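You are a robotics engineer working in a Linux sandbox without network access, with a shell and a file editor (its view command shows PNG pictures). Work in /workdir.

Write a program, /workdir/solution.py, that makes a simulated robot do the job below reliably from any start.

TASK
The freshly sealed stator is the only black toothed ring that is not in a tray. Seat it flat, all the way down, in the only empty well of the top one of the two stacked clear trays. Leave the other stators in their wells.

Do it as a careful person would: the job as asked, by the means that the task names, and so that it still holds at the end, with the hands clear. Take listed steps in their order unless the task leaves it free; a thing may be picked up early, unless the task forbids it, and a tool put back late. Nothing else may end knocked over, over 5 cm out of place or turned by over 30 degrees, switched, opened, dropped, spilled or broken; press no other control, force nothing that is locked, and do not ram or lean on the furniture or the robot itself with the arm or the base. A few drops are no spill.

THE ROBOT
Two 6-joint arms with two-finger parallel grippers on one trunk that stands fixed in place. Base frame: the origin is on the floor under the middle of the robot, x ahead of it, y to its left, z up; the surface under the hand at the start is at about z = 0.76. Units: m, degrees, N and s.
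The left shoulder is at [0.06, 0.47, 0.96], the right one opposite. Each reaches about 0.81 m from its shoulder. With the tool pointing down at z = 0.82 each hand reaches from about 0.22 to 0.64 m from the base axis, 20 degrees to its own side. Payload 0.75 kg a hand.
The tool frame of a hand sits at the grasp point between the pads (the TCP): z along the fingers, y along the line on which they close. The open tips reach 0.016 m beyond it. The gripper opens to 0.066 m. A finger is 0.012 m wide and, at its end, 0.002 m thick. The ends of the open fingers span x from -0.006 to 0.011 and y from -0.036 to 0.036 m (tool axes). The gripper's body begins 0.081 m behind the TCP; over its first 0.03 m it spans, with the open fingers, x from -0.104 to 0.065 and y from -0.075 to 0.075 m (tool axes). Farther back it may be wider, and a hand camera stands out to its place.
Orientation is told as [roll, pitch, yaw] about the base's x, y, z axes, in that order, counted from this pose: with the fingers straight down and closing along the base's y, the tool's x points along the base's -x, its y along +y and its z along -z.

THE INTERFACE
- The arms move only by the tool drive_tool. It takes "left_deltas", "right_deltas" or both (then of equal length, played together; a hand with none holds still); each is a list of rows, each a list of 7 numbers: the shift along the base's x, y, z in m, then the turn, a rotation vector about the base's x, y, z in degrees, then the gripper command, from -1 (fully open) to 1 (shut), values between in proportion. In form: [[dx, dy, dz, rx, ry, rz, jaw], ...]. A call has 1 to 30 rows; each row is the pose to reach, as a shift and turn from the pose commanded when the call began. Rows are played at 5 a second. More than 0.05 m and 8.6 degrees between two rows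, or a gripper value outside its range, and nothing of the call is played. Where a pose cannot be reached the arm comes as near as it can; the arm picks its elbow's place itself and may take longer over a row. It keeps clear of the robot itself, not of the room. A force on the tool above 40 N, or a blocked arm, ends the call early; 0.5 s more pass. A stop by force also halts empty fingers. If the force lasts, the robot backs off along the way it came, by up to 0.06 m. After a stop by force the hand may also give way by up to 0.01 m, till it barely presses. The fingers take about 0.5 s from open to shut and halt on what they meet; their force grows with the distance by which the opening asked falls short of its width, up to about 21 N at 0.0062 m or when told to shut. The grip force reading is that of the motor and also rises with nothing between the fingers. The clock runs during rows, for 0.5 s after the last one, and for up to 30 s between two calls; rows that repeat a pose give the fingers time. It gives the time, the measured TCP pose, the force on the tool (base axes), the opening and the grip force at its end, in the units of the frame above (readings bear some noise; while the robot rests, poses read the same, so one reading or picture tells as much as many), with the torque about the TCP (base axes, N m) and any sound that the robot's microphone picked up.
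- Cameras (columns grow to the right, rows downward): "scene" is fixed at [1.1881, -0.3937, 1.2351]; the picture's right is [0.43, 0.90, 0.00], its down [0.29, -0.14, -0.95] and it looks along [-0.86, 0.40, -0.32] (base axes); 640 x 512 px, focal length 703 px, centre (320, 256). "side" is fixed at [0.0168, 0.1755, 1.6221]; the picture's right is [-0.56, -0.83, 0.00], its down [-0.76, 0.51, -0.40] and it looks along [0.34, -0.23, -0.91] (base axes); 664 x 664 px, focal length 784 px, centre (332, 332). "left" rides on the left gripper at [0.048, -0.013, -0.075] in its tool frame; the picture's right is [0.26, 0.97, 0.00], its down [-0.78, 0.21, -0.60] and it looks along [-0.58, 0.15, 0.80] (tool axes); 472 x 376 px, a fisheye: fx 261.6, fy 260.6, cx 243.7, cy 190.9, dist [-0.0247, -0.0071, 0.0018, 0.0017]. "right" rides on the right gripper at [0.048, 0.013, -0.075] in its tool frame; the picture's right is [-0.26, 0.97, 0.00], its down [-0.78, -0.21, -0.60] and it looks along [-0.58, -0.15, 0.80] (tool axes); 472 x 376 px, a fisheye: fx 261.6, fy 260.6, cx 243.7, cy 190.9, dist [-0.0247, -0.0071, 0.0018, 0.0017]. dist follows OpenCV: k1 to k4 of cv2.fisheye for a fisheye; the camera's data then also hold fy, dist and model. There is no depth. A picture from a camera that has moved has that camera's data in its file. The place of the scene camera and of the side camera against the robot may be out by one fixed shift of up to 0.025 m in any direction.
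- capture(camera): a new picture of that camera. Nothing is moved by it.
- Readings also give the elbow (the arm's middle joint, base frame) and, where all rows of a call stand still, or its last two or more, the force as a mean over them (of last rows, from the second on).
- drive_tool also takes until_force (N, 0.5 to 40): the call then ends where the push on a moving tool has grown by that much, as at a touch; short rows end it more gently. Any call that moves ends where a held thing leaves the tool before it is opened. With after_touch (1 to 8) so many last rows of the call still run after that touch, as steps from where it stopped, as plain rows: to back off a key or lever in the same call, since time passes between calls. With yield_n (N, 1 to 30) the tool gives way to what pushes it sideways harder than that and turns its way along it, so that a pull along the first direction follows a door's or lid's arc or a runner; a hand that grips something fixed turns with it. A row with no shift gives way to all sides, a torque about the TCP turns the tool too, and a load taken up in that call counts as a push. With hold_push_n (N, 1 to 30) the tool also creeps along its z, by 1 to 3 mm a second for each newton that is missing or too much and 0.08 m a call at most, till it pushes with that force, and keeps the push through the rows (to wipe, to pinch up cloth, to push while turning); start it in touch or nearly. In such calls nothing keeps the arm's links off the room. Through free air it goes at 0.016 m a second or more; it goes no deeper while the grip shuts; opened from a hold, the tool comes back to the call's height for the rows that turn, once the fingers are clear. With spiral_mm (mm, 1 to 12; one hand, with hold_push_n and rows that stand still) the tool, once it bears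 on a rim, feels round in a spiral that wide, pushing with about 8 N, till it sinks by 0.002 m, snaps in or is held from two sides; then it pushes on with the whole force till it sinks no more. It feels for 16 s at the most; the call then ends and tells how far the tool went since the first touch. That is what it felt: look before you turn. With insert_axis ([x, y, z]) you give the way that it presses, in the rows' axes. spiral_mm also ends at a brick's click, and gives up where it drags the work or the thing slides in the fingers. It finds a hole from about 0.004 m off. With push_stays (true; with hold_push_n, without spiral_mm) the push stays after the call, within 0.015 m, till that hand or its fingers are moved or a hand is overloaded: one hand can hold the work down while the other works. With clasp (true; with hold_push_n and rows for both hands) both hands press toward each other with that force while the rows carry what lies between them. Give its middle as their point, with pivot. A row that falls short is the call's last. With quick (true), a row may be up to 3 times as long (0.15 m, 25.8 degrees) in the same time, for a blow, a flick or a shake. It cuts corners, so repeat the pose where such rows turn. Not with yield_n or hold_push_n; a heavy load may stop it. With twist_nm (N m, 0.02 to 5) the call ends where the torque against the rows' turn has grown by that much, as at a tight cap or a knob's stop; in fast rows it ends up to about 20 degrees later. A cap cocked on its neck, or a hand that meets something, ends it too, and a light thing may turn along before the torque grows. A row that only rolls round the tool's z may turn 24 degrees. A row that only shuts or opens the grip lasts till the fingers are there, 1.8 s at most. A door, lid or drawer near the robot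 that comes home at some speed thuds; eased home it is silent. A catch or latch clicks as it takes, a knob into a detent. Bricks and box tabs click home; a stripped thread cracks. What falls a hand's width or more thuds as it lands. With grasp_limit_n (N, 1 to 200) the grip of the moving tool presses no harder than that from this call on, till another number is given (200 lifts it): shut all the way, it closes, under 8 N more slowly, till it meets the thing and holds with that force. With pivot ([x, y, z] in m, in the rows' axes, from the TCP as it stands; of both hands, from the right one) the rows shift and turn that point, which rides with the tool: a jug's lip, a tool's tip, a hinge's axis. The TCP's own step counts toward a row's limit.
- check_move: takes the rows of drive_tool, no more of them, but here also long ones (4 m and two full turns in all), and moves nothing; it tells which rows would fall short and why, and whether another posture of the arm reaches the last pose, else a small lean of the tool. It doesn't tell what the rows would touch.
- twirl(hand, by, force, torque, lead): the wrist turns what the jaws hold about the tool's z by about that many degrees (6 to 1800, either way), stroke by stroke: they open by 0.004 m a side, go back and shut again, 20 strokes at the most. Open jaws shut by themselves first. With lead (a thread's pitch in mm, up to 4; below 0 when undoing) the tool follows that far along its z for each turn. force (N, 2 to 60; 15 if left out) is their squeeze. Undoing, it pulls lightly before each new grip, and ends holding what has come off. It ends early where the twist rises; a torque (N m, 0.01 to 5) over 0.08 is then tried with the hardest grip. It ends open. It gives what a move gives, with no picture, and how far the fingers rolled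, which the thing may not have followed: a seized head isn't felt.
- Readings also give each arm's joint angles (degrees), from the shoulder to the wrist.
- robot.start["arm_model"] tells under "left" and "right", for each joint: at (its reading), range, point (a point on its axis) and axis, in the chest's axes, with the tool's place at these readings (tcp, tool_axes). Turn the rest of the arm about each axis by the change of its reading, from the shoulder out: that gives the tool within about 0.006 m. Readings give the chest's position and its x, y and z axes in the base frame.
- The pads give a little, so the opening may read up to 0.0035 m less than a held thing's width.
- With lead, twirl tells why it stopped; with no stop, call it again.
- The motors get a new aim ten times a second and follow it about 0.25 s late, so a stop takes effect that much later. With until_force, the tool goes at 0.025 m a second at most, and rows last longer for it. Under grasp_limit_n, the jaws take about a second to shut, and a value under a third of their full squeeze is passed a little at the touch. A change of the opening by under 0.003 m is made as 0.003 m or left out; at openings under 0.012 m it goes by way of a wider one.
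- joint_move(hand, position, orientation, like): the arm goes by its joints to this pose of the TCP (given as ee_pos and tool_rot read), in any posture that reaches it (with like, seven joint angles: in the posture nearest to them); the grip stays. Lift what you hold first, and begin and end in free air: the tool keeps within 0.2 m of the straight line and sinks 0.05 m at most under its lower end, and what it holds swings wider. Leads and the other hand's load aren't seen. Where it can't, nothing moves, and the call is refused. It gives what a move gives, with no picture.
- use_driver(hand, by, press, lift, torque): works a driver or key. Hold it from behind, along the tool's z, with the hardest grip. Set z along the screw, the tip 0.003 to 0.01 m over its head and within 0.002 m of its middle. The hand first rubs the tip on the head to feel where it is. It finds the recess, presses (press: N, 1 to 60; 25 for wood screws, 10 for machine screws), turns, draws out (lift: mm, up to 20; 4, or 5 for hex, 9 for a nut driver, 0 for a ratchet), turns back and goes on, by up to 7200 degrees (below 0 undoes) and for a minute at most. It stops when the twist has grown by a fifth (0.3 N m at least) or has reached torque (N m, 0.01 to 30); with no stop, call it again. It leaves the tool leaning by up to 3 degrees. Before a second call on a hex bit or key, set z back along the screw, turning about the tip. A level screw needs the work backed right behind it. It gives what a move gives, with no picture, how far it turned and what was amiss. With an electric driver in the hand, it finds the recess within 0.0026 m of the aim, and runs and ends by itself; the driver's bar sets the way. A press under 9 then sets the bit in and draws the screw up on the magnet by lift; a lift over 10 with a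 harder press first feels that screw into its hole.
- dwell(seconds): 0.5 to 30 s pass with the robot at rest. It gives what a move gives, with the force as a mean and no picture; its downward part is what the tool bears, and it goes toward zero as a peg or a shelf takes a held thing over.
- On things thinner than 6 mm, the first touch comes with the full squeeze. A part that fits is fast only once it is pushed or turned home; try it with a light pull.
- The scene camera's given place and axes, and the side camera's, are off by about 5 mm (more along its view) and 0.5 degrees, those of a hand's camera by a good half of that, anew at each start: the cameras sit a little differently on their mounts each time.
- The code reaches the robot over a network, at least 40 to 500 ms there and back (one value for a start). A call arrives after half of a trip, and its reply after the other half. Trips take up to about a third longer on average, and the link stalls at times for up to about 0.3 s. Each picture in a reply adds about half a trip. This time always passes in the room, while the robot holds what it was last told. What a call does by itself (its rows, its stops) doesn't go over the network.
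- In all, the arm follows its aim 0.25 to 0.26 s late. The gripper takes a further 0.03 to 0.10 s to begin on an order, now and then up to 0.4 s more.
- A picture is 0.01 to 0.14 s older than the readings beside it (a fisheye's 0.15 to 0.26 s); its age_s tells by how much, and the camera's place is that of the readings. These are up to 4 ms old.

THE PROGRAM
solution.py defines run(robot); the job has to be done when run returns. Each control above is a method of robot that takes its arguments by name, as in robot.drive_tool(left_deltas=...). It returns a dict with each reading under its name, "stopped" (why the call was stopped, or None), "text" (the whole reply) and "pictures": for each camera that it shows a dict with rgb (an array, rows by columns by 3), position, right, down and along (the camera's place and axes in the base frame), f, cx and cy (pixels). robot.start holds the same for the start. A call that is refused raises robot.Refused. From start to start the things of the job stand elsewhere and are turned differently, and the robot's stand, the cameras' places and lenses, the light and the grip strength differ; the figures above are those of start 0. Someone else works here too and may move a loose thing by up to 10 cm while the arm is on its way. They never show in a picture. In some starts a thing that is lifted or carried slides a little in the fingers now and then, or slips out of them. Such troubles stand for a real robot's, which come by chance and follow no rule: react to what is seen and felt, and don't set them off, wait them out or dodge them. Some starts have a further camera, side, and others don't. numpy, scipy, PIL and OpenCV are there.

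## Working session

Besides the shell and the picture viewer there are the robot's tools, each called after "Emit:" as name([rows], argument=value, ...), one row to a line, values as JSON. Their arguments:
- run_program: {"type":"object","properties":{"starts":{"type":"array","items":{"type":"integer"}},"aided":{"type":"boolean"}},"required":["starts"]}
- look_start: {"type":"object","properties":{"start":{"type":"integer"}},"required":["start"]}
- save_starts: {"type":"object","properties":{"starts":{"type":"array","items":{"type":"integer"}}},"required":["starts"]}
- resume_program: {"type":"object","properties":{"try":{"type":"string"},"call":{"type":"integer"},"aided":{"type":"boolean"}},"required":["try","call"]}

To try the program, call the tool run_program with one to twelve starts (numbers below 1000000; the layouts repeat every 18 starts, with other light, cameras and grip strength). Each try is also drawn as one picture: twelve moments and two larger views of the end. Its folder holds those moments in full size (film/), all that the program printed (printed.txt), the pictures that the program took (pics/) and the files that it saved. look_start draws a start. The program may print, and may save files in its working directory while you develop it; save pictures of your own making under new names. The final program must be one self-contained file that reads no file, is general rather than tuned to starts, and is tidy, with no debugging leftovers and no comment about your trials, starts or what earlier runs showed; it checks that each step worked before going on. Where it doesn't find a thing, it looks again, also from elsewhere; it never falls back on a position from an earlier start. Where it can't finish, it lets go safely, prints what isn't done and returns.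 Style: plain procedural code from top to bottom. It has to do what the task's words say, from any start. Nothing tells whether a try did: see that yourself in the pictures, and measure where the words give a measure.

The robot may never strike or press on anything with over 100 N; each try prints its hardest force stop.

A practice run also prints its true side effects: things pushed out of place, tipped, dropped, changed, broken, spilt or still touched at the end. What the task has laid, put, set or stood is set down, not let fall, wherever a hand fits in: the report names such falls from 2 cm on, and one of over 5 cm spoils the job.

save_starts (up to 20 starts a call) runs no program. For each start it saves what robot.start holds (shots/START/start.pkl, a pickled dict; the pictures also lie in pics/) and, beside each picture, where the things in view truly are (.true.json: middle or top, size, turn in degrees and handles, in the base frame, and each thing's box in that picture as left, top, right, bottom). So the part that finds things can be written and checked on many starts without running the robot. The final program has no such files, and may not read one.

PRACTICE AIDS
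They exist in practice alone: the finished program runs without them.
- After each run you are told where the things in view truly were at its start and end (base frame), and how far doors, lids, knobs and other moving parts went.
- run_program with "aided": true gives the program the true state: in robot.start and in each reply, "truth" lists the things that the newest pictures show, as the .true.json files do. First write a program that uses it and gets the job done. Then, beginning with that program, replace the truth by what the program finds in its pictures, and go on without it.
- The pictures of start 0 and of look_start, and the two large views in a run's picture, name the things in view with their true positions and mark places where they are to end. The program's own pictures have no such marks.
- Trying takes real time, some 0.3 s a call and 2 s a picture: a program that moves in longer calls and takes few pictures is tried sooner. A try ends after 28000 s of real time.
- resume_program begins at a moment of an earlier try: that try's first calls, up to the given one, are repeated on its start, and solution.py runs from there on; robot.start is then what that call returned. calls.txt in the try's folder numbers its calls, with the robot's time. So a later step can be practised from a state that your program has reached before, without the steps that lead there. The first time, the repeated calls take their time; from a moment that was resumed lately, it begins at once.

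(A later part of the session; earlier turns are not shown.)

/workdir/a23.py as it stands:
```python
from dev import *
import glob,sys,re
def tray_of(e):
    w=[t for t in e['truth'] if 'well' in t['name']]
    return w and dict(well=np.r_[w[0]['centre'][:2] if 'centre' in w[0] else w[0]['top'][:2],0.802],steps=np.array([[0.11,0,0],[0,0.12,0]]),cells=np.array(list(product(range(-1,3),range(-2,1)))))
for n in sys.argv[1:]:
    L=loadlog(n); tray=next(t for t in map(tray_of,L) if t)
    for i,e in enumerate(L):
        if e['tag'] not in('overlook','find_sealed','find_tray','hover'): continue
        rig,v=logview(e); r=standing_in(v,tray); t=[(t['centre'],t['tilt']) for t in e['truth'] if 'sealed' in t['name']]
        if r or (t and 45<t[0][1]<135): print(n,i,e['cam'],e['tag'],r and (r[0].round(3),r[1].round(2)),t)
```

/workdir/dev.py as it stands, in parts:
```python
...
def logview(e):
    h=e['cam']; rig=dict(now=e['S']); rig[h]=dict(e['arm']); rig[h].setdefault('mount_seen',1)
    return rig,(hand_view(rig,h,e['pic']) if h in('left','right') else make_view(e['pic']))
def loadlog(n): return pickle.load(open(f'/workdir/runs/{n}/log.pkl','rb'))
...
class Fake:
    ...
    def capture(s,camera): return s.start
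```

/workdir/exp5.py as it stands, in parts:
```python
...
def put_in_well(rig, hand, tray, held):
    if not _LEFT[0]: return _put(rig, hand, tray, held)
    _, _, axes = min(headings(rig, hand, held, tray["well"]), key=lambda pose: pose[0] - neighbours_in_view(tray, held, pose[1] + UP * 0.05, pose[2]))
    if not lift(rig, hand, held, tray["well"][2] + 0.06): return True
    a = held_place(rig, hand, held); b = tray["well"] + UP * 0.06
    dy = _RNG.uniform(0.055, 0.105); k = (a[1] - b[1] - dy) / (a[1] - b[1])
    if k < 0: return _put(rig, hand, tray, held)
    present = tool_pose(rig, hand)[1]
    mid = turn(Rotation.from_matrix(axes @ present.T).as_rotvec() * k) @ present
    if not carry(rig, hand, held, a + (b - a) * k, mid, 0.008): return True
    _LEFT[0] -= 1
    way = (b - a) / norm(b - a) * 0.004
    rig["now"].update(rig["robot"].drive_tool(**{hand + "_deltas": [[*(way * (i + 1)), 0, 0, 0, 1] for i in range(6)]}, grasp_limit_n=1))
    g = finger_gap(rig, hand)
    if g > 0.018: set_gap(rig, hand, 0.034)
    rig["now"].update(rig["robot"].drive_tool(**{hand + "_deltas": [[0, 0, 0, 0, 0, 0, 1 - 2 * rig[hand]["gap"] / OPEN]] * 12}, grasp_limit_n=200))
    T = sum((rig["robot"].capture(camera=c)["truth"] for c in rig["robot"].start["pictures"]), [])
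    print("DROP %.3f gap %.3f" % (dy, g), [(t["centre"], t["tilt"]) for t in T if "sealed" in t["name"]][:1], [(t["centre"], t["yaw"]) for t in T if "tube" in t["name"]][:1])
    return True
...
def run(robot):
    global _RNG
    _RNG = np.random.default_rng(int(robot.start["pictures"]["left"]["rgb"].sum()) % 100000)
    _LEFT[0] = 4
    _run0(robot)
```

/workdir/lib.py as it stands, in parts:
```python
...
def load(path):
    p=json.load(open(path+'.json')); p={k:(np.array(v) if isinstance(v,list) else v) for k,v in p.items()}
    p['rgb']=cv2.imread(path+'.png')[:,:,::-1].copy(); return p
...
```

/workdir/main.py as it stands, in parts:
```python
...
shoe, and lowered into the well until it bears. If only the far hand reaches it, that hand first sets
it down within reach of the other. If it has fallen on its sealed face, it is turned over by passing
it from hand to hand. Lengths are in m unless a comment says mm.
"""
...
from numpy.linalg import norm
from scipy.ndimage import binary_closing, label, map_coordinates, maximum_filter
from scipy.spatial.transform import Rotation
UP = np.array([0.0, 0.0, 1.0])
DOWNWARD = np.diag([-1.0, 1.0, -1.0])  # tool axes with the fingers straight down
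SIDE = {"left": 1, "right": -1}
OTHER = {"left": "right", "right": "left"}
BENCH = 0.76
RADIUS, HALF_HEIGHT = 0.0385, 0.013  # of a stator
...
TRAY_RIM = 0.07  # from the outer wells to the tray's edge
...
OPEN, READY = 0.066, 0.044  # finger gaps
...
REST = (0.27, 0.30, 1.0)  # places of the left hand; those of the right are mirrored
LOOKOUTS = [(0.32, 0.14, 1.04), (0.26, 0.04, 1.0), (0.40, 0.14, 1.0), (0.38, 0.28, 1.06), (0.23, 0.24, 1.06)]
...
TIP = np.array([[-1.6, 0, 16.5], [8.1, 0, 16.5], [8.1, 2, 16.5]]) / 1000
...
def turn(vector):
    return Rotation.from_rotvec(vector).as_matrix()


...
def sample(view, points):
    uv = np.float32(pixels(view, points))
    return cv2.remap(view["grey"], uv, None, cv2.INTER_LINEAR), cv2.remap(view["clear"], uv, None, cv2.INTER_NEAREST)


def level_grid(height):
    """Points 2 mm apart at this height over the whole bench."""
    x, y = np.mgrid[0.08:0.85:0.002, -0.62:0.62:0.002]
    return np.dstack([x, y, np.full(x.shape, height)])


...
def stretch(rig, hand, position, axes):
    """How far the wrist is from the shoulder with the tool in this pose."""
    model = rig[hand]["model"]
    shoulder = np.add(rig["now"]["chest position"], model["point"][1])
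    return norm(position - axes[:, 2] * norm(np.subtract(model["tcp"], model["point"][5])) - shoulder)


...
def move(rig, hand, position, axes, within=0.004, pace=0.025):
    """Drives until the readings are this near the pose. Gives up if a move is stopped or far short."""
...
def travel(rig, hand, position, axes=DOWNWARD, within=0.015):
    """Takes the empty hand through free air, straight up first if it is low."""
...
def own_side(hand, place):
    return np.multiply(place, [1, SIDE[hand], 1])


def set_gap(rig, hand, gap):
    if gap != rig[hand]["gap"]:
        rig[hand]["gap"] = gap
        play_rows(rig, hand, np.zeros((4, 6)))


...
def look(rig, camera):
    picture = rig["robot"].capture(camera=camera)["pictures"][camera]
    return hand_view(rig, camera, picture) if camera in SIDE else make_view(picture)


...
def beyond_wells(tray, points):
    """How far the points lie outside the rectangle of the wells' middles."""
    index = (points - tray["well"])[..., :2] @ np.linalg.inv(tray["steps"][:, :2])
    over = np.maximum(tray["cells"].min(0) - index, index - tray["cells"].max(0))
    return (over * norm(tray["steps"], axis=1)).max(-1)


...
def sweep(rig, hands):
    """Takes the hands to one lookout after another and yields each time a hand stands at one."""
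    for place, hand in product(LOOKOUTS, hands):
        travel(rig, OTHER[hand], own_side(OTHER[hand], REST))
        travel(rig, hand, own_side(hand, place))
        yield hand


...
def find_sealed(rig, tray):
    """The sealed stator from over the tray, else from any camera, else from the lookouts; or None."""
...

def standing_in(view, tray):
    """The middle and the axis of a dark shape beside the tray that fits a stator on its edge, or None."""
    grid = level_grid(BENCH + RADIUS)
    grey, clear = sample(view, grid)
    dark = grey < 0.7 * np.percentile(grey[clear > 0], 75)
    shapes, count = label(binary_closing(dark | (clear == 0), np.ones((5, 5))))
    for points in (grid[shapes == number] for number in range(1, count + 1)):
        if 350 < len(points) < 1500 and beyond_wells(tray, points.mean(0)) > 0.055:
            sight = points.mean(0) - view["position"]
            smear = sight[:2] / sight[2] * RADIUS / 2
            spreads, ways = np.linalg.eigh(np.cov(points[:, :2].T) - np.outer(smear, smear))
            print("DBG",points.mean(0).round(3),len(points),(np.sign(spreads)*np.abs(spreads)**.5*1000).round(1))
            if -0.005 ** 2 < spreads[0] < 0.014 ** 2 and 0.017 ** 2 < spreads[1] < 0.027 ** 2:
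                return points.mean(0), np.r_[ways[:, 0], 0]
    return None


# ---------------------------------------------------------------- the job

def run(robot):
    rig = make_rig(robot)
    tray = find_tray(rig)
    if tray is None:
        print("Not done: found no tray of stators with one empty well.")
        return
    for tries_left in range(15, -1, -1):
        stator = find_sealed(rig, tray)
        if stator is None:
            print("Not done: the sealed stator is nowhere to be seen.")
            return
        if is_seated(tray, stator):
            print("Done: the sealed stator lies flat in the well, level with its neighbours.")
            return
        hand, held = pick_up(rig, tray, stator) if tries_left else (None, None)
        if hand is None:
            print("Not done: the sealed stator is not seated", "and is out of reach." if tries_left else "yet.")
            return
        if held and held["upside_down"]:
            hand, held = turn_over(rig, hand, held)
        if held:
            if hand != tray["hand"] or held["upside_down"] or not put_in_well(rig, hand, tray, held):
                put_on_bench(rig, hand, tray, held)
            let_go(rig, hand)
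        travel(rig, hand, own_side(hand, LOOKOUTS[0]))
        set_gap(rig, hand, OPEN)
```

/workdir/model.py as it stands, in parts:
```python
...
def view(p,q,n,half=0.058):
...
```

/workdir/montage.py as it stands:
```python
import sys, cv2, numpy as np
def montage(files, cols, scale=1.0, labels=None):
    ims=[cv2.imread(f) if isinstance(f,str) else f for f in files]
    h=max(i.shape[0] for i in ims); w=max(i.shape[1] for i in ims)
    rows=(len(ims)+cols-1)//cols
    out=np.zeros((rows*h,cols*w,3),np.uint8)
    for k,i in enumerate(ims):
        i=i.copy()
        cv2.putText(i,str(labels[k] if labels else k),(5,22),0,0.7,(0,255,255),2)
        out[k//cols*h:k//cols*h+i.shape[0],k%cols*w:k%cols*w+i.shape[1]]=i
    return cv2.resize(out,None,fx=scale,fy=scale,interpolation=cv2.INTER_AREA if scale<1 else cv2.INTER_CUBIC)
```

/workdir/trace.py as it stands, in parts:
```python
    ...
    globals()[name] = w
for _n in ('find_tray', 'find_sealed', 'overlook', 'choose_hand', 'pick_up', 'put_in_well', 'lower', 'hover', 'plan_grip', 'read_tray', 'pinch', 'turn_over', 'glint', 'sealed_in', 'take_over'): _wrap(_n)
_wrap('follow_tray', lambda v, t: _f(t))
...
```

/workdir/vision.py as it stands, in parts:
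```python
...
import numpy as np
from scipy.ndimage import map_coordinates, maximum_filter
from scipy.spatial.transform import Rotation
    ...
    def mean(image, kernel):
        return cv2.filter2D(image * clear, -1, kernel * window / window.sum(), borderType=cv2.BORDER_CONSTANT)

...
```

View /workdir/tmp/e1.png

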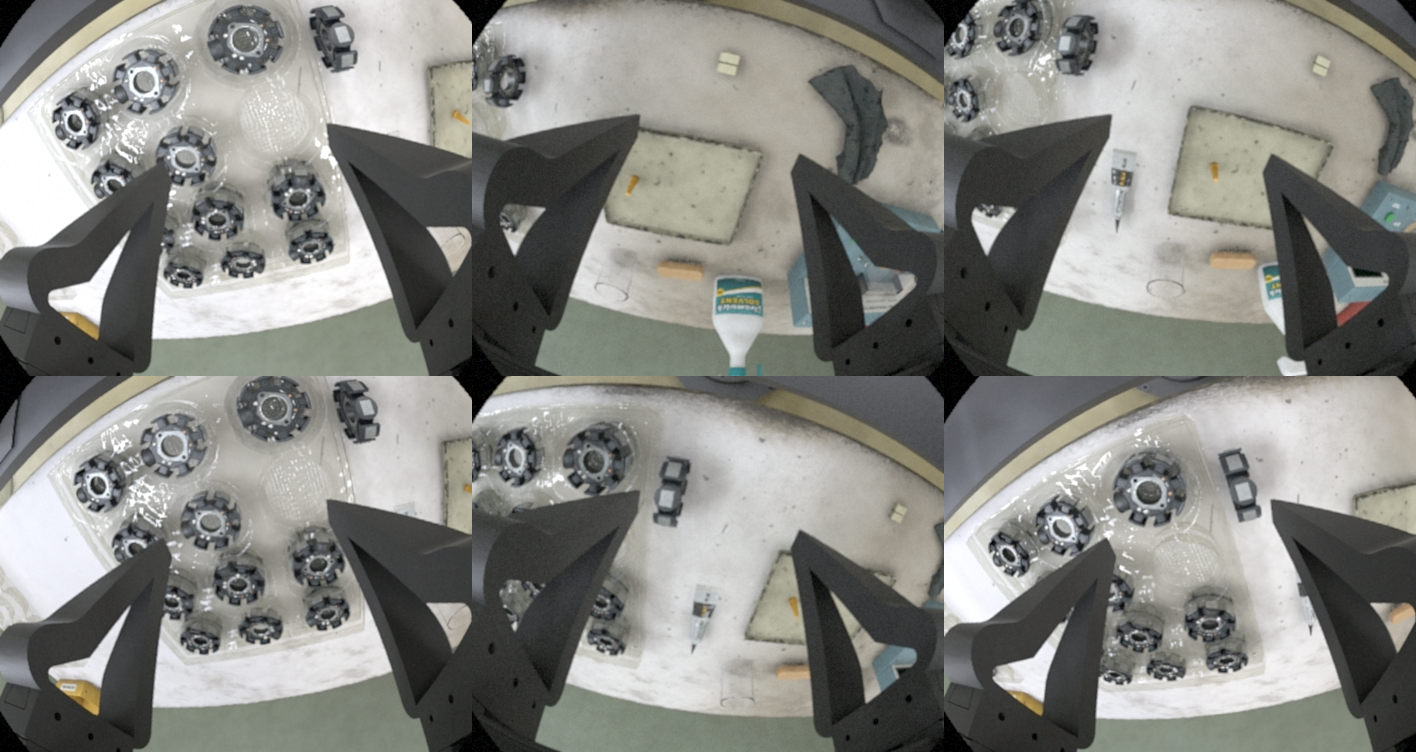

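```bash
cd /workdir && python - <<'E'
s=open('main.py').read()
a=s.index('def standing_in(view, tray):'); b=s.index('# ---------------------------------------------------------------- the job')
new='''def standing_in(view, tray):
    """The middle and the axis of a dark shape beside the tray that fits a stator on its edge, or None."""
    grid = level_grid(BENCH + RADIUS)
    grey, clear = sample(view, grid)
    dark = (grey < 0.7 * np.percentile(grey[clear > 0], 75)) & (clear > 0)
    shapes, count = label(binary_closing(dark & (beyond_wells(tray, grid) > 0.05), np.ones((5, 5))))
    for points in (grid[shapes == number] for number in range(1, count + 1)):
        if 350 < len(points) < 1500 and TRAY_RIM < beyond_wells(tray, points.mean(0)) < 0.22:
            sight = points.mean(0) - view["position"]
            smear = sight[:2] / sight[2] * RADIUS / 2
            spreads, ways = np.linalg.eigh(np.cov(points[:, :2].T) - np.outer(smear, smear))
            if 0.005 ** 2 < spreads[0] < 0.015 ** 2 and 0.018 ** 2 < spreads[1] < 0.025 ** 2:
                return points.mean(0), np.r_[ways[:, 0], 0]
    return None


def tip_over(rig, tray):
    """Looks for a stator on its edge and lays it flat by a stroke across its top. Tells whether there was one."""
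    for hand in sweep(rig, SIDE):
        seen = standing_in(look(rig, hand), tray)
        if seen:
            hand = min(SIDE, key=lambda hand: stretch(rig, hand, seen[0], DOWNWARD))
            axes = turn(own_side(hand, (0.0, -0.2, 0.0)) * [1, SIDE[hand], 1] - [0.3 * SIDE[hand], 0, 0]) @ DOWNWARD
            travel(rig, OTHER[hand], own_side(OTHER[hand], REST))
            seen = travel(rig, hand, seen[0] - axes[:, 2] * 0.13, axes) and standing_in(look(rig, hand), tray)
        if seen:
            place, axis = seen
            away = max(axis, -axis, key=lambda way: beyond_wells(tray, place + way * 0.01))
            set_gap(rig, hand, 0.0)
            for along, height in ((-0.04, 0.07), (-0.04, 0.029), (0.04, 0.015), (0.04, 0.07)):
                move(rig, hand, place + away * along + UP * height - axes @ TIP[0], axes, 0.004, 0.008)
            set_gap(rig, hand, OPEN)
            return True
    return False


'''
new=new.replace('''turn(own_side(hand, (0.0, -0.2, 0.0)) * [1, SIDE[hand], 1] - [0.3 * SIDE[hand], 0, 0])''','''turn([-0.3 * SIDE[hand], -0.2, 0])''')
s=s[:a]+new+s[b:]
s=s.replace('''        stator = find_sealed(rig, tray)
        if stator is None:
            print("Not done: the sealed''','''        stator = find_sealed(rig, tray) or tip_over(rig, tray) and find_sealed(rig, tray)
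        if not stator:
            print("Not done: the sealed''')
open('main.py','w').write(s)
E
python a23.py 022_start136 2>&1 | tail -30; python a23.py $(ls runs | grep -E '^0(19|20|21|22)_' | grep -v 136) 2>&1 | tail -40
```

```text
022_start136 61 right overlook None [([0.315, -0.012, 0.799], 90)]
022_start136 62 left find_sealed (array([0.314, 0.011, 0.798]), array([ 0.34, -0.94,  0.  ])) [([0.315, -0.012, 0.799], 90)]
022_start136 63 scene find_sealed None [([0.315, -0.012, 0.799], 90)]
022_start136 64 side find_sealed (array([ 0.312, -0.016,  0.798]), array([-0.01, -1.  ,  0.  ])) [([0.315, -0.012, 0.799], 90)]
022_start136 65 left find_sealed None [([0.315, -0.012, 0.799], 90)]
022_start136 66 right find_sealed None [([0.315, -0.012, 0.799], 90)]
022_start136 67 left find_sealed (array([0.317, 0.007, 0.798]), array([ 0.02, -1.  ,  0.  ])) [([0.315, -0.012, 0.799], 90)]
022_start136 68 right find_sealed None [([0.315, -0.012, 0.799], 90)]
022_start136 69 left find_sealed None [([0.315, -0.012, 0.799], 90)]
022_start136 70 right find_sealed None [([0.315, -0.012, 0.799], 90)]
022_start136 71 left find_sealed None [([0.315, -0.012, 0.799], 90)]
022_start136 72 right find_sealed None [([0.315, -0.012, 0.799], 90)]
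022_start136 73 left find_sealed None [([0.315, -0.012, 0.799], 90)]
022_start136 74 right find_sealed None [([0.315, -0.012, 0.799], 90)]
019_start101 1 right overlook (array([0.29 , 0.086, 0.798]), array([-0.95,  0.31,  0.  ])) [([0.274, 0.115, 0.773], 0)]
019_start101 8 right overlook (array([0.287, 0.064, 0.798]), array([-1., -0.,  0.])) [([0.274, 0.077, 0.773], 0)]
019_start107 1 right overlook (array([0.284, 0.09 , 0.798]), array([-1.  , -0.09,  0.  ])) [([0.288, 0.084, 0.773], 0)]
019_start108 1 right overlook (array([0.283, 0.089, 0.798]), array([-1.  ,  0.05,  0.  ])) [([0.267, 0.091, 0.773], 0)]
019_start109 0 right find_tray (array([0.308, 0.012, 0.798]), array([-1.  , -0.09,  0.  ])) [([0.294, 0.05, 0.773], 0)]
019_start110 9 right overlook (array([0.288, 0.024, 0.798]), array([-1.  ,  0.08,  0.  ])) [([0.286, 0.031, 0.773], 0)]
020_start112 11 right overlook (array([0.272, 0.141, 0.798]), array([-1.  ,  0.08,  0.  ])) [([0.281, 0.146, 0.773], 0)]
020_start112 19 right overlook (array([0.277, 0.087, 0.798]), array([-1.  ,  0.03,  0.  ])) [([0.276, 0.091, 0.773], 0)]
020_start115 5 right overlook (array([0.451, 0.023, 0.798]), array([-1.  ,  0.08,  0.  ])) [([0.466, 0.029, 0.773], 0)]
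020_start116 0 right find_tray (array([0.364, 0.081, 0.798]), array([-1.  ,  0.06,  0.  ])) [([0.382, 0.071, 0.773], 0)]
020_start116 9 right overlook (array([0.337, 0.037, 0.798]), array([-1.,  0.,  0.])) [([0.334, 0.044, 0.773], 0)]
020_start118 19 right overlook (array([0.273, 0.019, 0.798]), array([-1.  ,  0.02,  0.  ])) [([0.265, 0.028, 0.773], 0)]
020_start119 4 right overlook (array([0.283, 0.043, 0.798]), array([-1.  , -0.02,  0.  ])) [([0.266, 0.052, 0.773], 0)]
020_start120 6 right overlook (array([0.342, 0.053, 0.798]), array([-1.  , -0.08,  0.  ])) [([0.339, 0.066, 0.773], 0)]
020_start121 1 right find_tray (array([ 0.278, -0.008,  0.798]), array([-1.,  0.,  0.])) [([0.268, -0.002, 0.773], 0)]
020_start122 1 right find_tray (array([0.27 , 0.056, 0.798]), array([-1.  , -0.04,  0.  ])) [([0.271, 0.056, 0.773], 0)]
021_start118 5 right overlook (array([0.278, 0.084, 0.798]), array([-1.  ,  0.01,  0.  ])) [([0.289, 0.086, 0.773], 0)]
021_start125 1 right overlook (array([0.282, 0.07 , 0.798]), array([-1. , -0.1,  0. ])) [([0.288, 0.084, 0.773], 0)]
021_start126 1 right overlook (array([0.284, 0.079, 0.798]), array([-0.97,  0.25,  0.  ])) [([0.267, 0.091, 0.773], 0)]
021_start128 9 right overlook (array([0.29 , 0.031, 0.798]), array([-1.  , -0.02,  0.  ])) [([0.286, 0.035, 0.773], 0)]
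021_start128 15 right overlook (array([0.293, 0.024, 0.798]), array([-1.  ,  0.07,  0.  ])) [([0.285, 0.029, 0.773], 0)]
021_start130 14 right overlook (array([0.283, 0.075, 0.798]), array([-1.  ,  0.05,  0.  ])) [([0.281, 0.084, 0.773], 0)]
022_start134 9 right overlook (array([0.334, 0.039, 0.798]), array([-1.  ,  0.05,  0.  ])) [([0.335, 0.048, 0.773], 0)]
022_start135 59 right overlook (array([0.305, 0.031, 0.798]), array([-1.  , -0.04,  0.  ])) [([0.292, 0.047, 0.773], 180)]
022_start135 108 side find_sealed (array([ 0.511, -0.032,  0.798]), array([-0.12, -0.99,  0.  ])) [([0.482, -0.037, 0.834], 7)]
022_start135 111 left find_sealed (array([ 0.311, -0.033,  0.798]), array([ 0.43, -0.91,  0.  ])) [([0.482, -0.037, 0.834], 7)]
022_start135 112 right find_sealed (array([ 0.541, -0.034,  0.798]), array([ 0.06, -1.  ,  0.  ])) [([0.482, -0.037, 0.834], 7)]
022_start137 1 right overlook (array([0.289, 0.1  , 0.798]), array([-0.91,  0.42,  0.  ])) [([0.274, 0.115, 0.773], 0)]
022_start139 1 right overlook (array([ 0.281, -0.005,  0.798]), array([-1., -0.,  0.])) [([0.268, -0.002, 0.773], 0)]
```

```bash
cd /workdir && cat > a24.py <<'E'
from dev import *
L=loadlog('022_start136')
g=[];m=[]
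for i in (61,65,66,67,68,64):
    e=L[i]; rig,v=logview(e)
    grid=level_grid(BENCH+RADIUS); grey,clear=sample(v,grid)
    im=np.uint8(np.clip(grey*16,0,255)*np.where(clear>0,1,0.3))
    d=np.uint8((grey < 0.7 * np.percentile(grey[clear > 0], 75)) & (clear > 0))*255
    f=lambda a:cv2.resize(a[75:160,270:345][::-1,::-1],None,fx=3,fy=3,interpolation=0)
    g.append(np.vstack([f(im),f(d)]))
cv2.imwrite('tmp/e2.png',np.hstack(g))
E
python a24.py
```

```text
(no output)
```

View /workdir/tmp/e2.png

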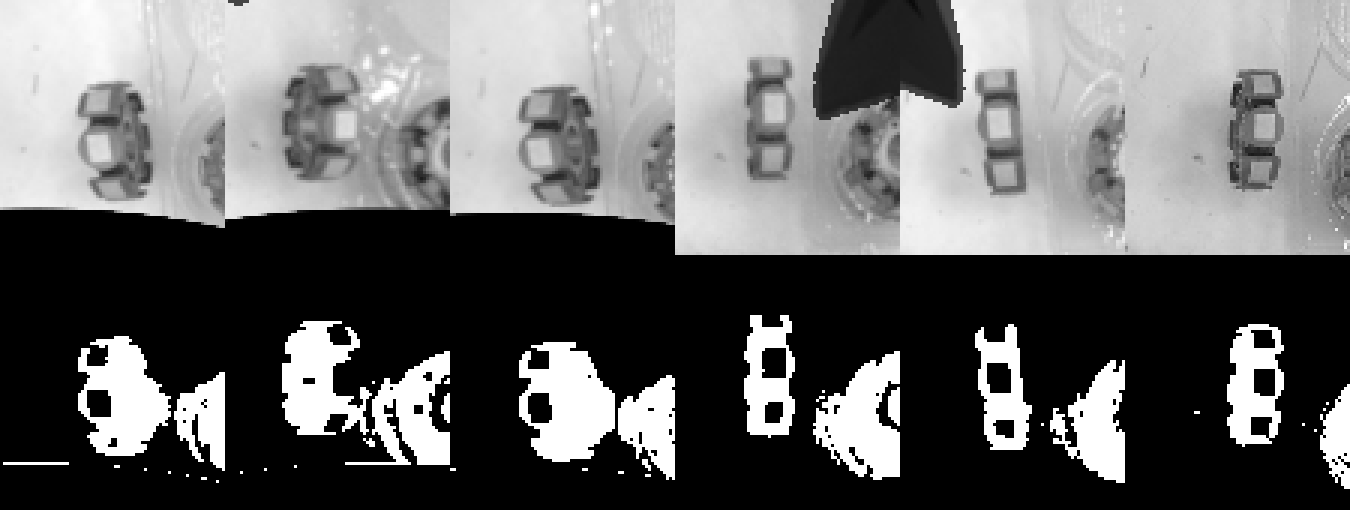

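```bash
cd /workdir && python - <<'E'
s=open('main.py').read()
a=s.index('def standing_in(view, tray):'); b=s.index('def tip_over(rig, tray):')
new='''def standing_in(view, tray):
    """The middle and the axis of a dark shape beside the tray that fits a stator on its edge, or None."""
    grid = level_grid(BENCH + RADIUS)
    grey, clear = sample(view, grid)
    dark = (grey < 0.62 * np.percentile(grey[clear > 0], 75)) | (clear == 0)
    for outline in cv2.findContours(np.uint8(dark), cv2.RETR_LIST, cv2.CHAIN_APPROX_NONE)[0]:
        points = grid[outline[:, 0, 1], outline[:, 0, 0]]
        corners = cv2.boxPoints(cv2.minAreaRect(np.float32(points[:, :2])))
        short, long = sorted(np.diff(corners[:3], axis=0), key=norm)
        place = np.r_[corners.mean(0), BENCH + RADIUS]
        if 0.02 < norm(short) < 0.055 and 0.066 < norm(long) < 0.09 and 0.06 < beyond_wells(tray, place) < 0.22:
            return place, np.r_[short / norm(short), 0]
    return None


'''
s=s[:a]+new+s[b:]
s=s.replace('from scipy.ndimage import binary_closing, label, map_coordinates','from scipy.ndimage import map_coordinates')
open('main.py','w').write(s)
E
python a23.py 022_start136 2>&1 | tail -30; python a23.py $(ls runs | grep -E '^0(19|20|21|22)_' | grep -v 136) 2>&1 | tail -40
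```

```text
022_start136 61 right overlook (array([ 0.306, -0.008,  0.798], dtype=float32), array([0., 1., 0.], dtype=float32)) [([0.315, -0.012, 0.799], 90)]
022_start136 62 left find_sealed None [([0.315, -0.012, 0.799], 90)]
022_start136 63 scene find_sealed None [([0.315, -0.012, 0.799], 90)]
022_start136 64 side find_sealed (array([ 0.312, -0.018,  0.798], dtype=float32), array([0.07, 1.  , 0.  ], dtype=float32)) [([0.315, -0.012, 0.799], 90)]
022_start136 65 left find_sealed (array([0.317, 0.006, 0.798], dtype=float32), array([0.04, 1.  , 0.  ], dtype=float32)) [([0.315, -0.012, 0.799], 90)]
022_start136 66 right find_sealed (array([ 0.302, -0.005,  0.798], dtype=float32), array([0., 1., 0.], dtype=float32)) [([0.315, -0.012, 0.799], 90)]
022_start136 67 left find_sealed (array([0.319, 0.006, 0.798], dtype=float32), array([0., 1., 0.], dtype=float32)) [([0.315, -0.012, 0.799], 90)]
022_start136 68 right find_sealed (array([0.309, 0.002, 0.798], dtype=float32), array([ 0.09, -1.  ,  0.  ], dtype=float32)) [([0.315, -0.012, 0.799], 90)]
022_start136 69 left find_sealed None [([0.315, -0.012, 0.799], 90)]
022_start136 70 right find_sealed None [([0.315, -0.012, 0.799], 90)]
022_start136 71 left find_sealed None [([0.315, -0.012, 0.799], 90)]
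022_start136 72 right find_sealed None [([0.315, -0.012, 0.799], 90)]
022_start136 73 left find_sealed None [([0.315, -0.012, 0.799], 90)]
022_start136 74 right find_sealed None [([0.315, -0.012, 0.799], 90)]
019_start100 32 left find_sealed (array([0.258, 0.087, 0.798], dtype=float32), array([ 0.2 , -0.98,  0.  ], dtype=float32)) [([0.265, 0.03, 0.773], 0)]
019_start111 3 right find_tray (array([ 0.153, -0.365,  0.798], dtype=float32), array([ 1.  , -0.04,  0.  ], dtype=float32)) [([0.3, 0.08, 0.773], 0)]
021_start127 3 left find_sealed (array([0.267, 0.113, 0.798], dtype=float32), array([ 0.41, -0.91,  0.  ], dtype=float32)) [([0.294, 0.05, 0.773], 0)]
021_start131 11 right hover (array([0.208, 0.039, 0.798], dtype=float32), array([ 1.  , -0.06,  0.  ], dtype=float32)) [([0.298, 0.029, 0.773], 0)]
```

```bash
cd /workdir && python - <<'E'
import pickle
s=pickle.load(open('shots/0/start.pkl','rb'))
open('exp6.py','w').write('''
_MODEL = %r
_run1 = run
def run(robot):
    print("keys", [k for k in robot.start if not k.startswith(("left", "right"))], list(robot.start.get("pictures", {})))
    robot.start.setdefault("arm_model", _MODEL)
    pics = {}
    for c in ("left", "right", "scene", "side"):
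        try: pics[c] = robot.capture(camera=c)["pictures"][c]
        except robot.Refused: pass
    robot.start["pictures"] = pics
    _run1(robot)
''' % (s['arm_model'],))
E
sed -i "s/'sealed_in', 'take_over')/'sealed_in', 'take_over', 'standing_in', 'tip_over')/" trace.py
cat main.py exp6.py trace.py > solution.py
```

```text
(no output)
```

Emit:
resume_program(try="022_start136", call=209, aided=true)

```text
start 136: the program ran to its end; ended at 519 s after 89 calls; force stops 0; side effects: none; picture: runs/024_start136/film.png
truly, at the start (base frame, m): sealed stator middle [0.374, 0.058, 0.773], turned -111.0 degrees; upper tray empty well top [0.4, -0.104, 0.789], turned -90.0 degrees; bare stator middle [0.29, -0.104, 0.802], turned -90.0 degrees; bare stator middle [0.29, -0.225, 0.802], turned -90.0 degrees; bare stator middle [0.4, -0.223, 0.802], turned -90.0 degrees; bare stator middle [0.288, -0.106, 0.774], turned -109.0 degrees; upper stator tray middle [0.455, -0.224, 0.805], turned -90.0 degrees; lower stator tray middle [0.454, -0.226, 0.778], turned -90.0 degrees; bare stator middle [0.51, -0.105, 0.802], turned 160.0 degrees; bare stator middle [0.29, -0.343, 0.802], turned -90.0 degrees; bare stator middle [0.508, -0.225, 0.802], turned -165.0 degrees; nozzle cap middle [0.47, 0.2, 0.784], turned -90.0 degrees; bare stator middle [0.4, -0.343, 0.802], turned -90.0 degrees; bare stator middle [0.508, -0.105, 0.774], turned -7.0 degrees; bare stator middle [0.289, -0.346, 0.774], turned 165.0 degrees; bare stator middle [0.509, -0.225, 0.774], turned 130.0 degrees
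truly, at the end (base frame, m): sealed stator middle [0.401, -0.104, 0.802], turned 100.0 degrees; upper tray empty well top [0.396, -0.105, 0.789], turned -90.0 degrees; bare stator middle [0.287, -0.106, 0.802], turned -89.0 degrees; grooved block middle [0.27, 0.3, 0.765], turned -90.0 degrees; bare stator middle [0.288, -0.227, 0.802], turned -89.0 degrees; bare stator middle [0.398, -0.224, 0.802], turned -89.0 degrees; bare stator middle [0.288, -0.106, 0.774], turned -109.0 degrees; upper stator tray middle [0.452, -0.225, 0.805], turned -90.0 degrees; bare stator middle [0.507, -0.105, 0.802], turned 161.0 degrees; lower stator tray middle [0.453, -0.226, 0.778], turned -90.0 degrees; bare stator middle [0.506, -0.225, 0.802], turned -164.0 degrees; bare stator middle [0.508, -0.105, 0.774], turned -7.0 degrees; rag middle [0.311, 0.499, 0.769], its own corners [[0.231, 0.51, 0.761], [0.24, 0.42, 0.767], [0.399, 0.51, 0.766], [0.377, 0.563, 0.76]], 59% lying open; nozzle cap middle [0.47, 0.2, 0.784], turned -90.0 degrees; bare stator middle [0.29, -0.345, 0.802], turned -89.0 degrees; drip pan middle [0.477, 0.26, 0.768], turned -88.0 degrees
keys ['stopped', 'text', 'time', 'chest position', 'chest axes', 'truth', 'pictures', 'arm_model'] []
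  is_seated -> True off [ 5.1  2.5 -1.9]
Done: the sealed stator lies flat in the well, level with its neighbours.
cpu 47 s
```

```bash
cd /workdir && grep -n "standing_in\|tip_over" runs/024_start136/trace.txt | head; n=$(grep -n "standing_in" runs/024_start136/trace.txt | head -1 | cut -d: -f1); sed -n "$((n-3)),$((n+26))p" runs/024_start136/trace.txt | cut -c1-200
```

```text
59:    #15 look left tip_over TRUTH [0.315, -0.012, 0.799] yaw 180.0 tilt 90
60:  standing_in -> [[0.317  0.005  0.7985], [0. 1. 0.]] 
62:    #16 look left tip_over TRUTH [0.315, -0.012, 0.799] yaw 180.0 tilt 90
63:  standing_in -> [[0.3201 0.0018 0.7985], [0.037  0.9993 0.    ]] 
68:  tip_over -> True 
      t435 right to [ 0.27 -0.3   1.  ] rot [0.3, -2.2, -0.1] err [ 1.4  1.7 -3.5] [-0.8  0.3  0.1] F [8.8, 9.2, 5.2] reach 0.361 
      t438 left to [0.32 0.14 1.04] rot [1.2, 0.3, 0.1] err [-1.4  1.7 11.6] [-1.2 -0.3 -0.1] F [-9.6, 11.8, -6.9] reach 0.505 
    #15 look left tip_over TRUTH [0.315, -0.012, 0.799] yaw 180.0 tilt 90
  standing_in -> [[0.317  0.005  0.7985], [0. 1. 0.]] 
      t440 left to [0.2916 0.0432 0.9201] rot [-16.8, -11.4, 1.7] err [ 1.5 -2.6  2.1] [-0.6  0.1 -0.1] F [2.0, -1.8, 5.5] reach 0.441 
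    #16 look left tip_over TRUTH [0.315, -0.012, 0.799] yaw 180.0 tilt 90
  standing_in -> [[0.3201 0.0018 0.7985], [0.037  0.9993 0.    ]] 
      t446 left to [ 0.3138 -0.0334  0.8836] rot [-17.8, -11.2, 1.9] err [ 0.7  1.1 -1.8] [ 0.4 -0.1 -0.1] F [-7.0, 16.1, -0.8] reach 0.506 
      t448 left to [ 0.3138 -0.0334  0.8426] rot [-17.4, -11.2, 1.8] err [-2.9 -1.9  0.7] [-0.  -0.1 -0.1] F [1.1, -2.7, 6.4] reach 0.499 
      t451 left to [0.3167 0.0465 0.8286] rot [-17.4, -11.4, 1.5] err [-2.   0.6 -0.9] [-0.   0.1  0.2] F [7.5, -14.0, -3.8] reach 0.429 
      t453 left to [0.3167 0.0465 0.8836] rot [-17.5, -11.2, 2.2] err [ 1.3  3.3 -1.3] [ 0.1 -0.1 -0.4] F [1.4, 0.2, -8.8] reach 0.439 
  tip_over -> True 
      t459 left to [0.27 0.3  1.  ] rot [-1.2, 0.0, -0.2] err [ -1.7   2.4 -14. ] [ 1.2 -0.   0.2] F [9.4, -8.2, 2.4] reach 0.361 
      t462 right to [ 0.3264 -0.112   1.0187] rot [-2.3, -1.5, 0.1] err [-0.7 -1.5 12.2] [ 1.8 -0.4 -0.1] F [-10.1, -16.1, -8.8] reach 0.515 
    #17 look right overlook TRUTH [0.323, 0.041, 0.773] yaw 92.0 tilt 180
  read_tray -> tray([ 0.3964 -0.0917  0.7988] steps [[-0.109, -0.0088], [0.0107, -0.1183]] cells 12 n[0.3 0.1]) 
  overlook -> view 
  sealed_in -> fit([0.3077 0.0469 0.771 ] n[-1.1 -5.3] yaw 98 s0.90 c0.99) 
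  find_sealed -> fit([0.3077 0.0469 0.771 ] n[-1.1 -5.3] yaw 98 s0.90 c0.99) 
  is_seated -> False off [-89.6 138.3 -28.1]
  plan_grip -> grip([ 1.3 25.  11.9] lean 10) 
  choose_hand -> [right, 0.548] 
  plan_grip -> grip([ 1.3 25.  11.9] lean 10) 
      t472 right to [0.2828 0.028  0.8901] rot [-0.4, -16.6, 97.6] err [ 0.3 -1.2  1.1] [-1.9 -3.2  0.2] F [-8.7, -18.0, -0.8] reach 0.514 
      t473 right to [0.2828 0.028  0.8901] rot [-3.3, -13.8, 98.8] err [-0.2  1.5  1.6] [ 0.4 -0.1 -0.2] F [-0.6, -2.6, -8.9] reach 0.514 
    #18 look right hover TRUTH [0.323, 0.041, 0.773] yaw 92.0 tilt 180
     track fit([0.321  0.0507 0.7722] n[-1.7 -4.8] yaw 98 s0.89 c1.00)
  hover -> fit([0.321  0.0507 0.7722] n[-1.7 -4.8] yaw 98 s0.89 c1.00) 
  plan_grip -> grip([ 1.3 25.  11.9] lean 10) 
      t477 right to [0.2941 0.0431 0.8379] rot [-4.2, -13.9, 99.1] err [-0.6  4.2  2.6] [-0.3  0.1 -0.3] F [-9.0, -17.0, 1.9] reach 0.522 
```

View /workdir/runs/024_start136/film.png

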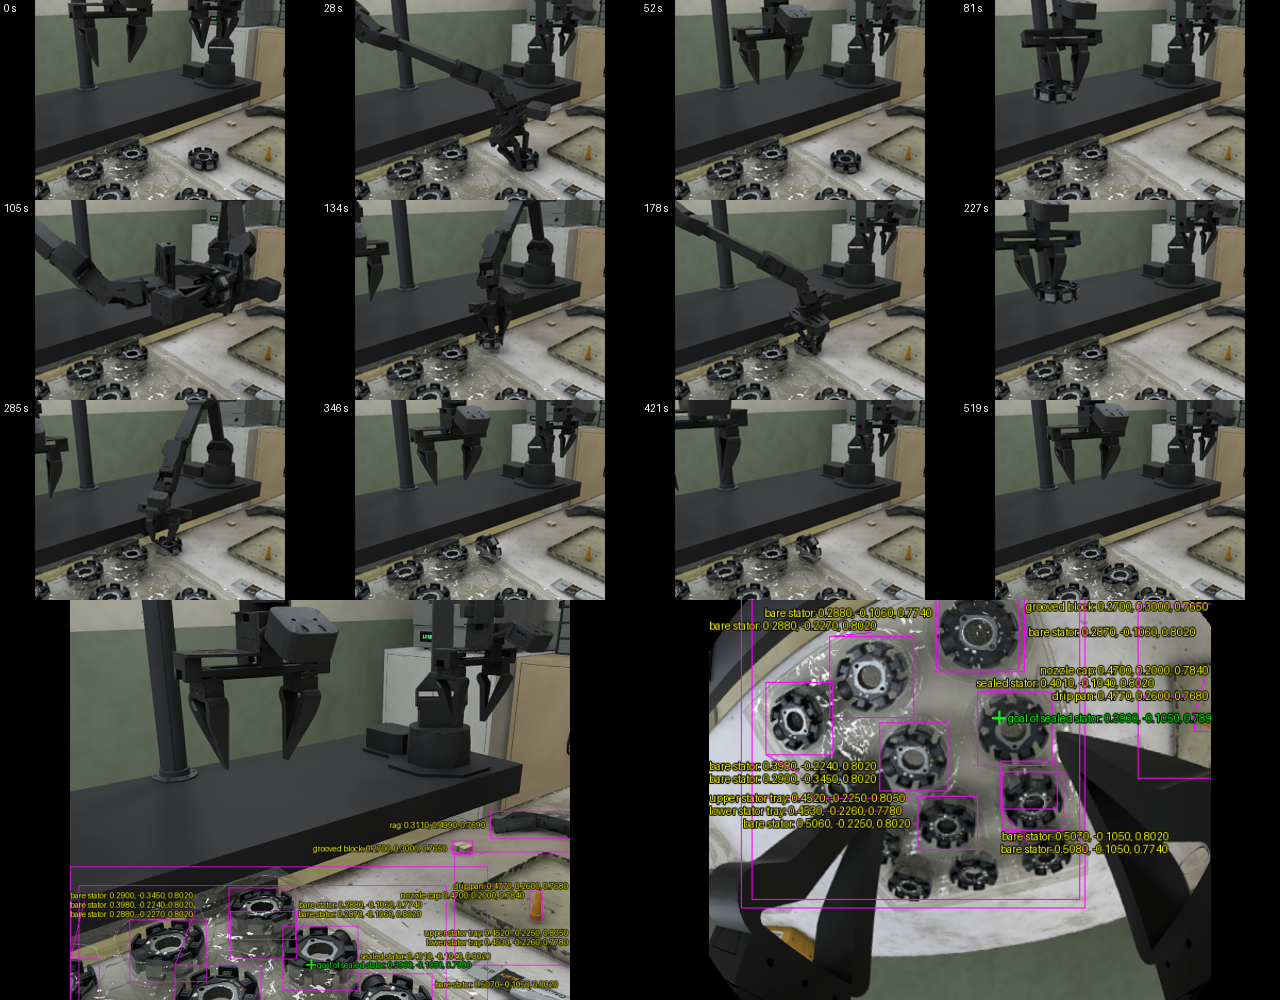

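```bash
cd /workdir && grep -n "glint" runs/024_start136/trace.txt runs/022_start136/trace.txt; grep "TRUTH" runs/024_start136/trace.txt | tail -1; cat a22.py; cat a17.py
```

```text
runs/024_start136/trace.txt:90:  glint -> 0.0011012554805063992 
runs/022_start136/trace.txt:24:  glint -> 0.009794675168269932 
runs/022_start136/trace.txt:68:  glint -> 0.0015350646601981792 
runs/022_start136/trace.txt:111:  glint -> 0.008448480090169722 
runs/022_start136/trace.txt:169:  glint -> 0.01104147417329826 
runs/022_start136/trace.txt:213:  glint -> 0.0012802086891777822 
runs/022_start136/trace.txt:255:  glint -> 0.008478911354430354 
runs/022_start136/trace.txt:312:  glint -> 0.010060748075997848 
    #27 look right overlook TRUTH [0.401, -0.104, 0.802] yaw 100.0 tilt 180
from dev import *
import glob,sys
for d in sorted(glob.glob('runs/*/log.pkl')):
    if d[5:8]<sys.argv[1]: continue
    L=pickle.load(open(d,'rb')); first={}; last={}
    for e in L:
        for t in e['truth'] or []:
            if 'stator' in t['name'] and 'tray' not in t['name'] and 'sealed' not in t['name']: continue
            if 'centre' in t: first.setdefault(t['name'],t); last[t['name']]=t
    out=['%s %.0fmm %.0f deg'%(n,1000*norm(np.subtract(last[n]['centre'],first[n]['centre'])),last[n]['yaw']-first[n]['yaw']) for n in first if 'sealed' not in n and 'tray' not in n and norm(np.subtract(last[n]['centre'],first[n]['centre']))>0.0025]
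    s=last['sealed stator']; print(d[5:-8],'tilt',s['tilt'],s['centre'][2],out)
import glob,re,sys
n=0
for d in sorted(glob.glob('runs/0*/trace.txt')):
    if d[5:8]<sys.argv[1]: continue
    L=open(d).read().splitlines(); last=None; pend=None; held=None
    for l in L:
        m=re.search(r'TRUTH (\[.*?\]) yaw \S+ tilt (\d+)',l)
        if m:
            cur=(eval(m.group(1)),int(m.group(2)))
            if pend and 'held_stator' not in l:
                print(d[5:-10],'slip at',pend,'from',last,'to',cur,held,'FLIP' if abs(cur[1]-last[1])>60 else ''); pend=None; n+=1
            if not pend: last=cur
        m=re.search(r'pick_up -> held.*(n\[.*?\])',l)
        if m: held=m.group(1)
        if 'left the tool' in l or ('held_stator -> None' in l and not pend and held): pend=(re.search(r'at (\[.*?\])',l) or [0,'?'])[1]
print(n)
```

```bash
cd /workdir && python - <<'E'
s=open('main.py').read()
old=s[s.index("            set_gap(rig, hand, 0.0)\n            for along, height in"):s.index("            return True\n    return False\n\n\n# ---------------------------------------------------------------- the job")]
new='''            set_gap(rig, hand, 0.0)
            for along, height in ((-0.04, 0.07), (-0.04, 0.029), (0.04, 0.015)):
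                if not move(rig, hand, place + away * along + UP * height - axes @ TIP[0], axes, 0.004, 0.008):
                    break
            travel(rig, hand, own_side(hand, LOOKOUTS[0]))
            set_gap(rig, hand, OPEN)
'''
s=s.replace(old,new)
s=s.replace('''        stator = find_sealed(rig, tray) or tip_over(rig, tray) and find_sealed(rig, tray)
        if not stator:
''','''        stator = find_sealed(rig, tray)
        if stator is None and tries_left and tip_over(rig, tray):
            continue
        if stator is None:
''')
s=s.replace('''it down within reach of the other. If it has fallen on its sealed face, it is turned over by passing
it from hand to hand. Lengths are in m unless a comment says mm.''','''it down within reach of the other. If it has fallen on its edge, it is tipped flat; if on its sealed
face, it is turned over by passing it from hand to hand. Lengths are in m unless a comment says mm.''')
s=s.replace("axes = turn([-0.3 * SIDE[hand], -0.2, 0]) @ DOWNWARD\n","axes = turn([-0.3 * SIDE[hand], -0.2, 0]) @ DOWNWARD  # leaning outward gains reach\n")
open('main.py','w').write(s)
s=open('exp5.py').read()
s=s.replace("if k < 0: return","if not 0 < k < 1 or abs(a[1]-b[1])<0.05: return").replace("_LEFT[0] = 4","_LEFT[0] = 5")
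open('exp5.py','w').write(s)
E
sed -n '/^def standing_in/,$p' main.py; cp main.py tmp/main_v6.py; cat main.py exp5.py trace.py > solution.py
```

```text
def standing_in(view, tray):
    """The middle and the axis of a dark shape beside the tray that fits a stator on its edge, or None."""
    grid = level_grid(BENCH + RADIUS)
    grey, clear = sample(view, grid)
    dark = (grey < 0.62 * np.percentile(grey[clear > 0], 75)) | (clear == 0)
    for outline in cv2.findContours(np.uint8(dark), cv2.RETR_LIST, cv2.CHAIN_APPROX_NONE)[0]:
        points = grid[outline[:, 0, 1], outline[:, 0, 0]]
        corners = cv2.boxPoints(cv2.minAreaRect(np.float32(points[:, :2])))
        short, long = sorted(np.diff(corners[:3], axis=0), key=norm)
        place = np.r_[corners.mean(0), BENCH + RADIUS]
        if 0.02 < norm(short) < 0.055 and 0.066 < norm(long) < 0.09 and 0.06 < beyond_wells(tray, place) < 0.22:
            return place, np.r_[short / norm(short), 0]
    return None


def tip_over(rig, tray):
    """Looks for a stator on its edge and lays it flat by a stroke across its top. Tells whether there was one."""
    for hand in sweep(rig, SIDE):
        seen = standing_in(look(rig, hand), tray)
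        if seen:
            hand = min(SIDE, key=lambda hand: stretch(rig, hand, seen[0], DOWNWARD))
            axes = turn([-0.3 * SIDE[hand], -0.2, 0]) @ DOWNWARD  # leaning outward gains reach
            travel(rig, OTHER[hand], own_side(OTHER[hand], REST))
            seen = travel(rig, hand, seen[0] - axes[:, 2] * 0.13, axes) and standing_in(look(rig, hand), tray)
        if seen:
            place, axis = seen
            away = max(axis, -axis, key=lambda way: beyond_wells(tray, place + way * 0.01))
            set_gap(rig, hand, 0.0)
            for along, height in ((-0.04, 0.07), (-0.04, 0.029), (0.04, 0.015)):
                if not move(rig, hand, place + away * along + UP * height - axes @ TIP[0], axes, 0.004, 0.008):
                    break
            travel(rig, hand, own_side(hand, LOOKOUTS[0]))
            set_gap(rig, hand, OPEN)
            return True
    return False


# ---------------------------------------------------------------- the job

def run(robot):
    rig = make_rig(robot)
    tray = find_tray(rig)
    if tray is None:
        print("Not done: found no tray of stators with one empty well.")
        return
    for tries_left in range(15, -1, -1):
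        stator = find_sealed(rig, tray)
        if stator is None and tries_left and tip_over(rig, tray):
            continue
        if stator is None:
            print("Not done: the sealed stator is nowhere to be seen.")
            return
        if is_seated(tray, stator):
            print("Done: the sealed stator lies flat in the well, level with its neighbours.")
            return
        hand, held = pick_up(rig, tray, stator) if tries_left else (None, None)
        if hand is None:
            print("Not done: the sealed stator is not seated", "and is out of reach." if tries_left else "yet.")
            return
        if held and held["upside_down"]:
            hand, held = turn_over(rig, hand, held)
        if held:
            if hand != tray["hand"] or held["upside_down"] or not put_in_well(rig, hand, tray, held):
                put_on_bench(rig, hand, tray, held)
            let_go(rig, hand)
        travel(rig, hand, own_side(hand, LOOKOUTS[0]))
        set_gap(rig, hand, OPEN)
```

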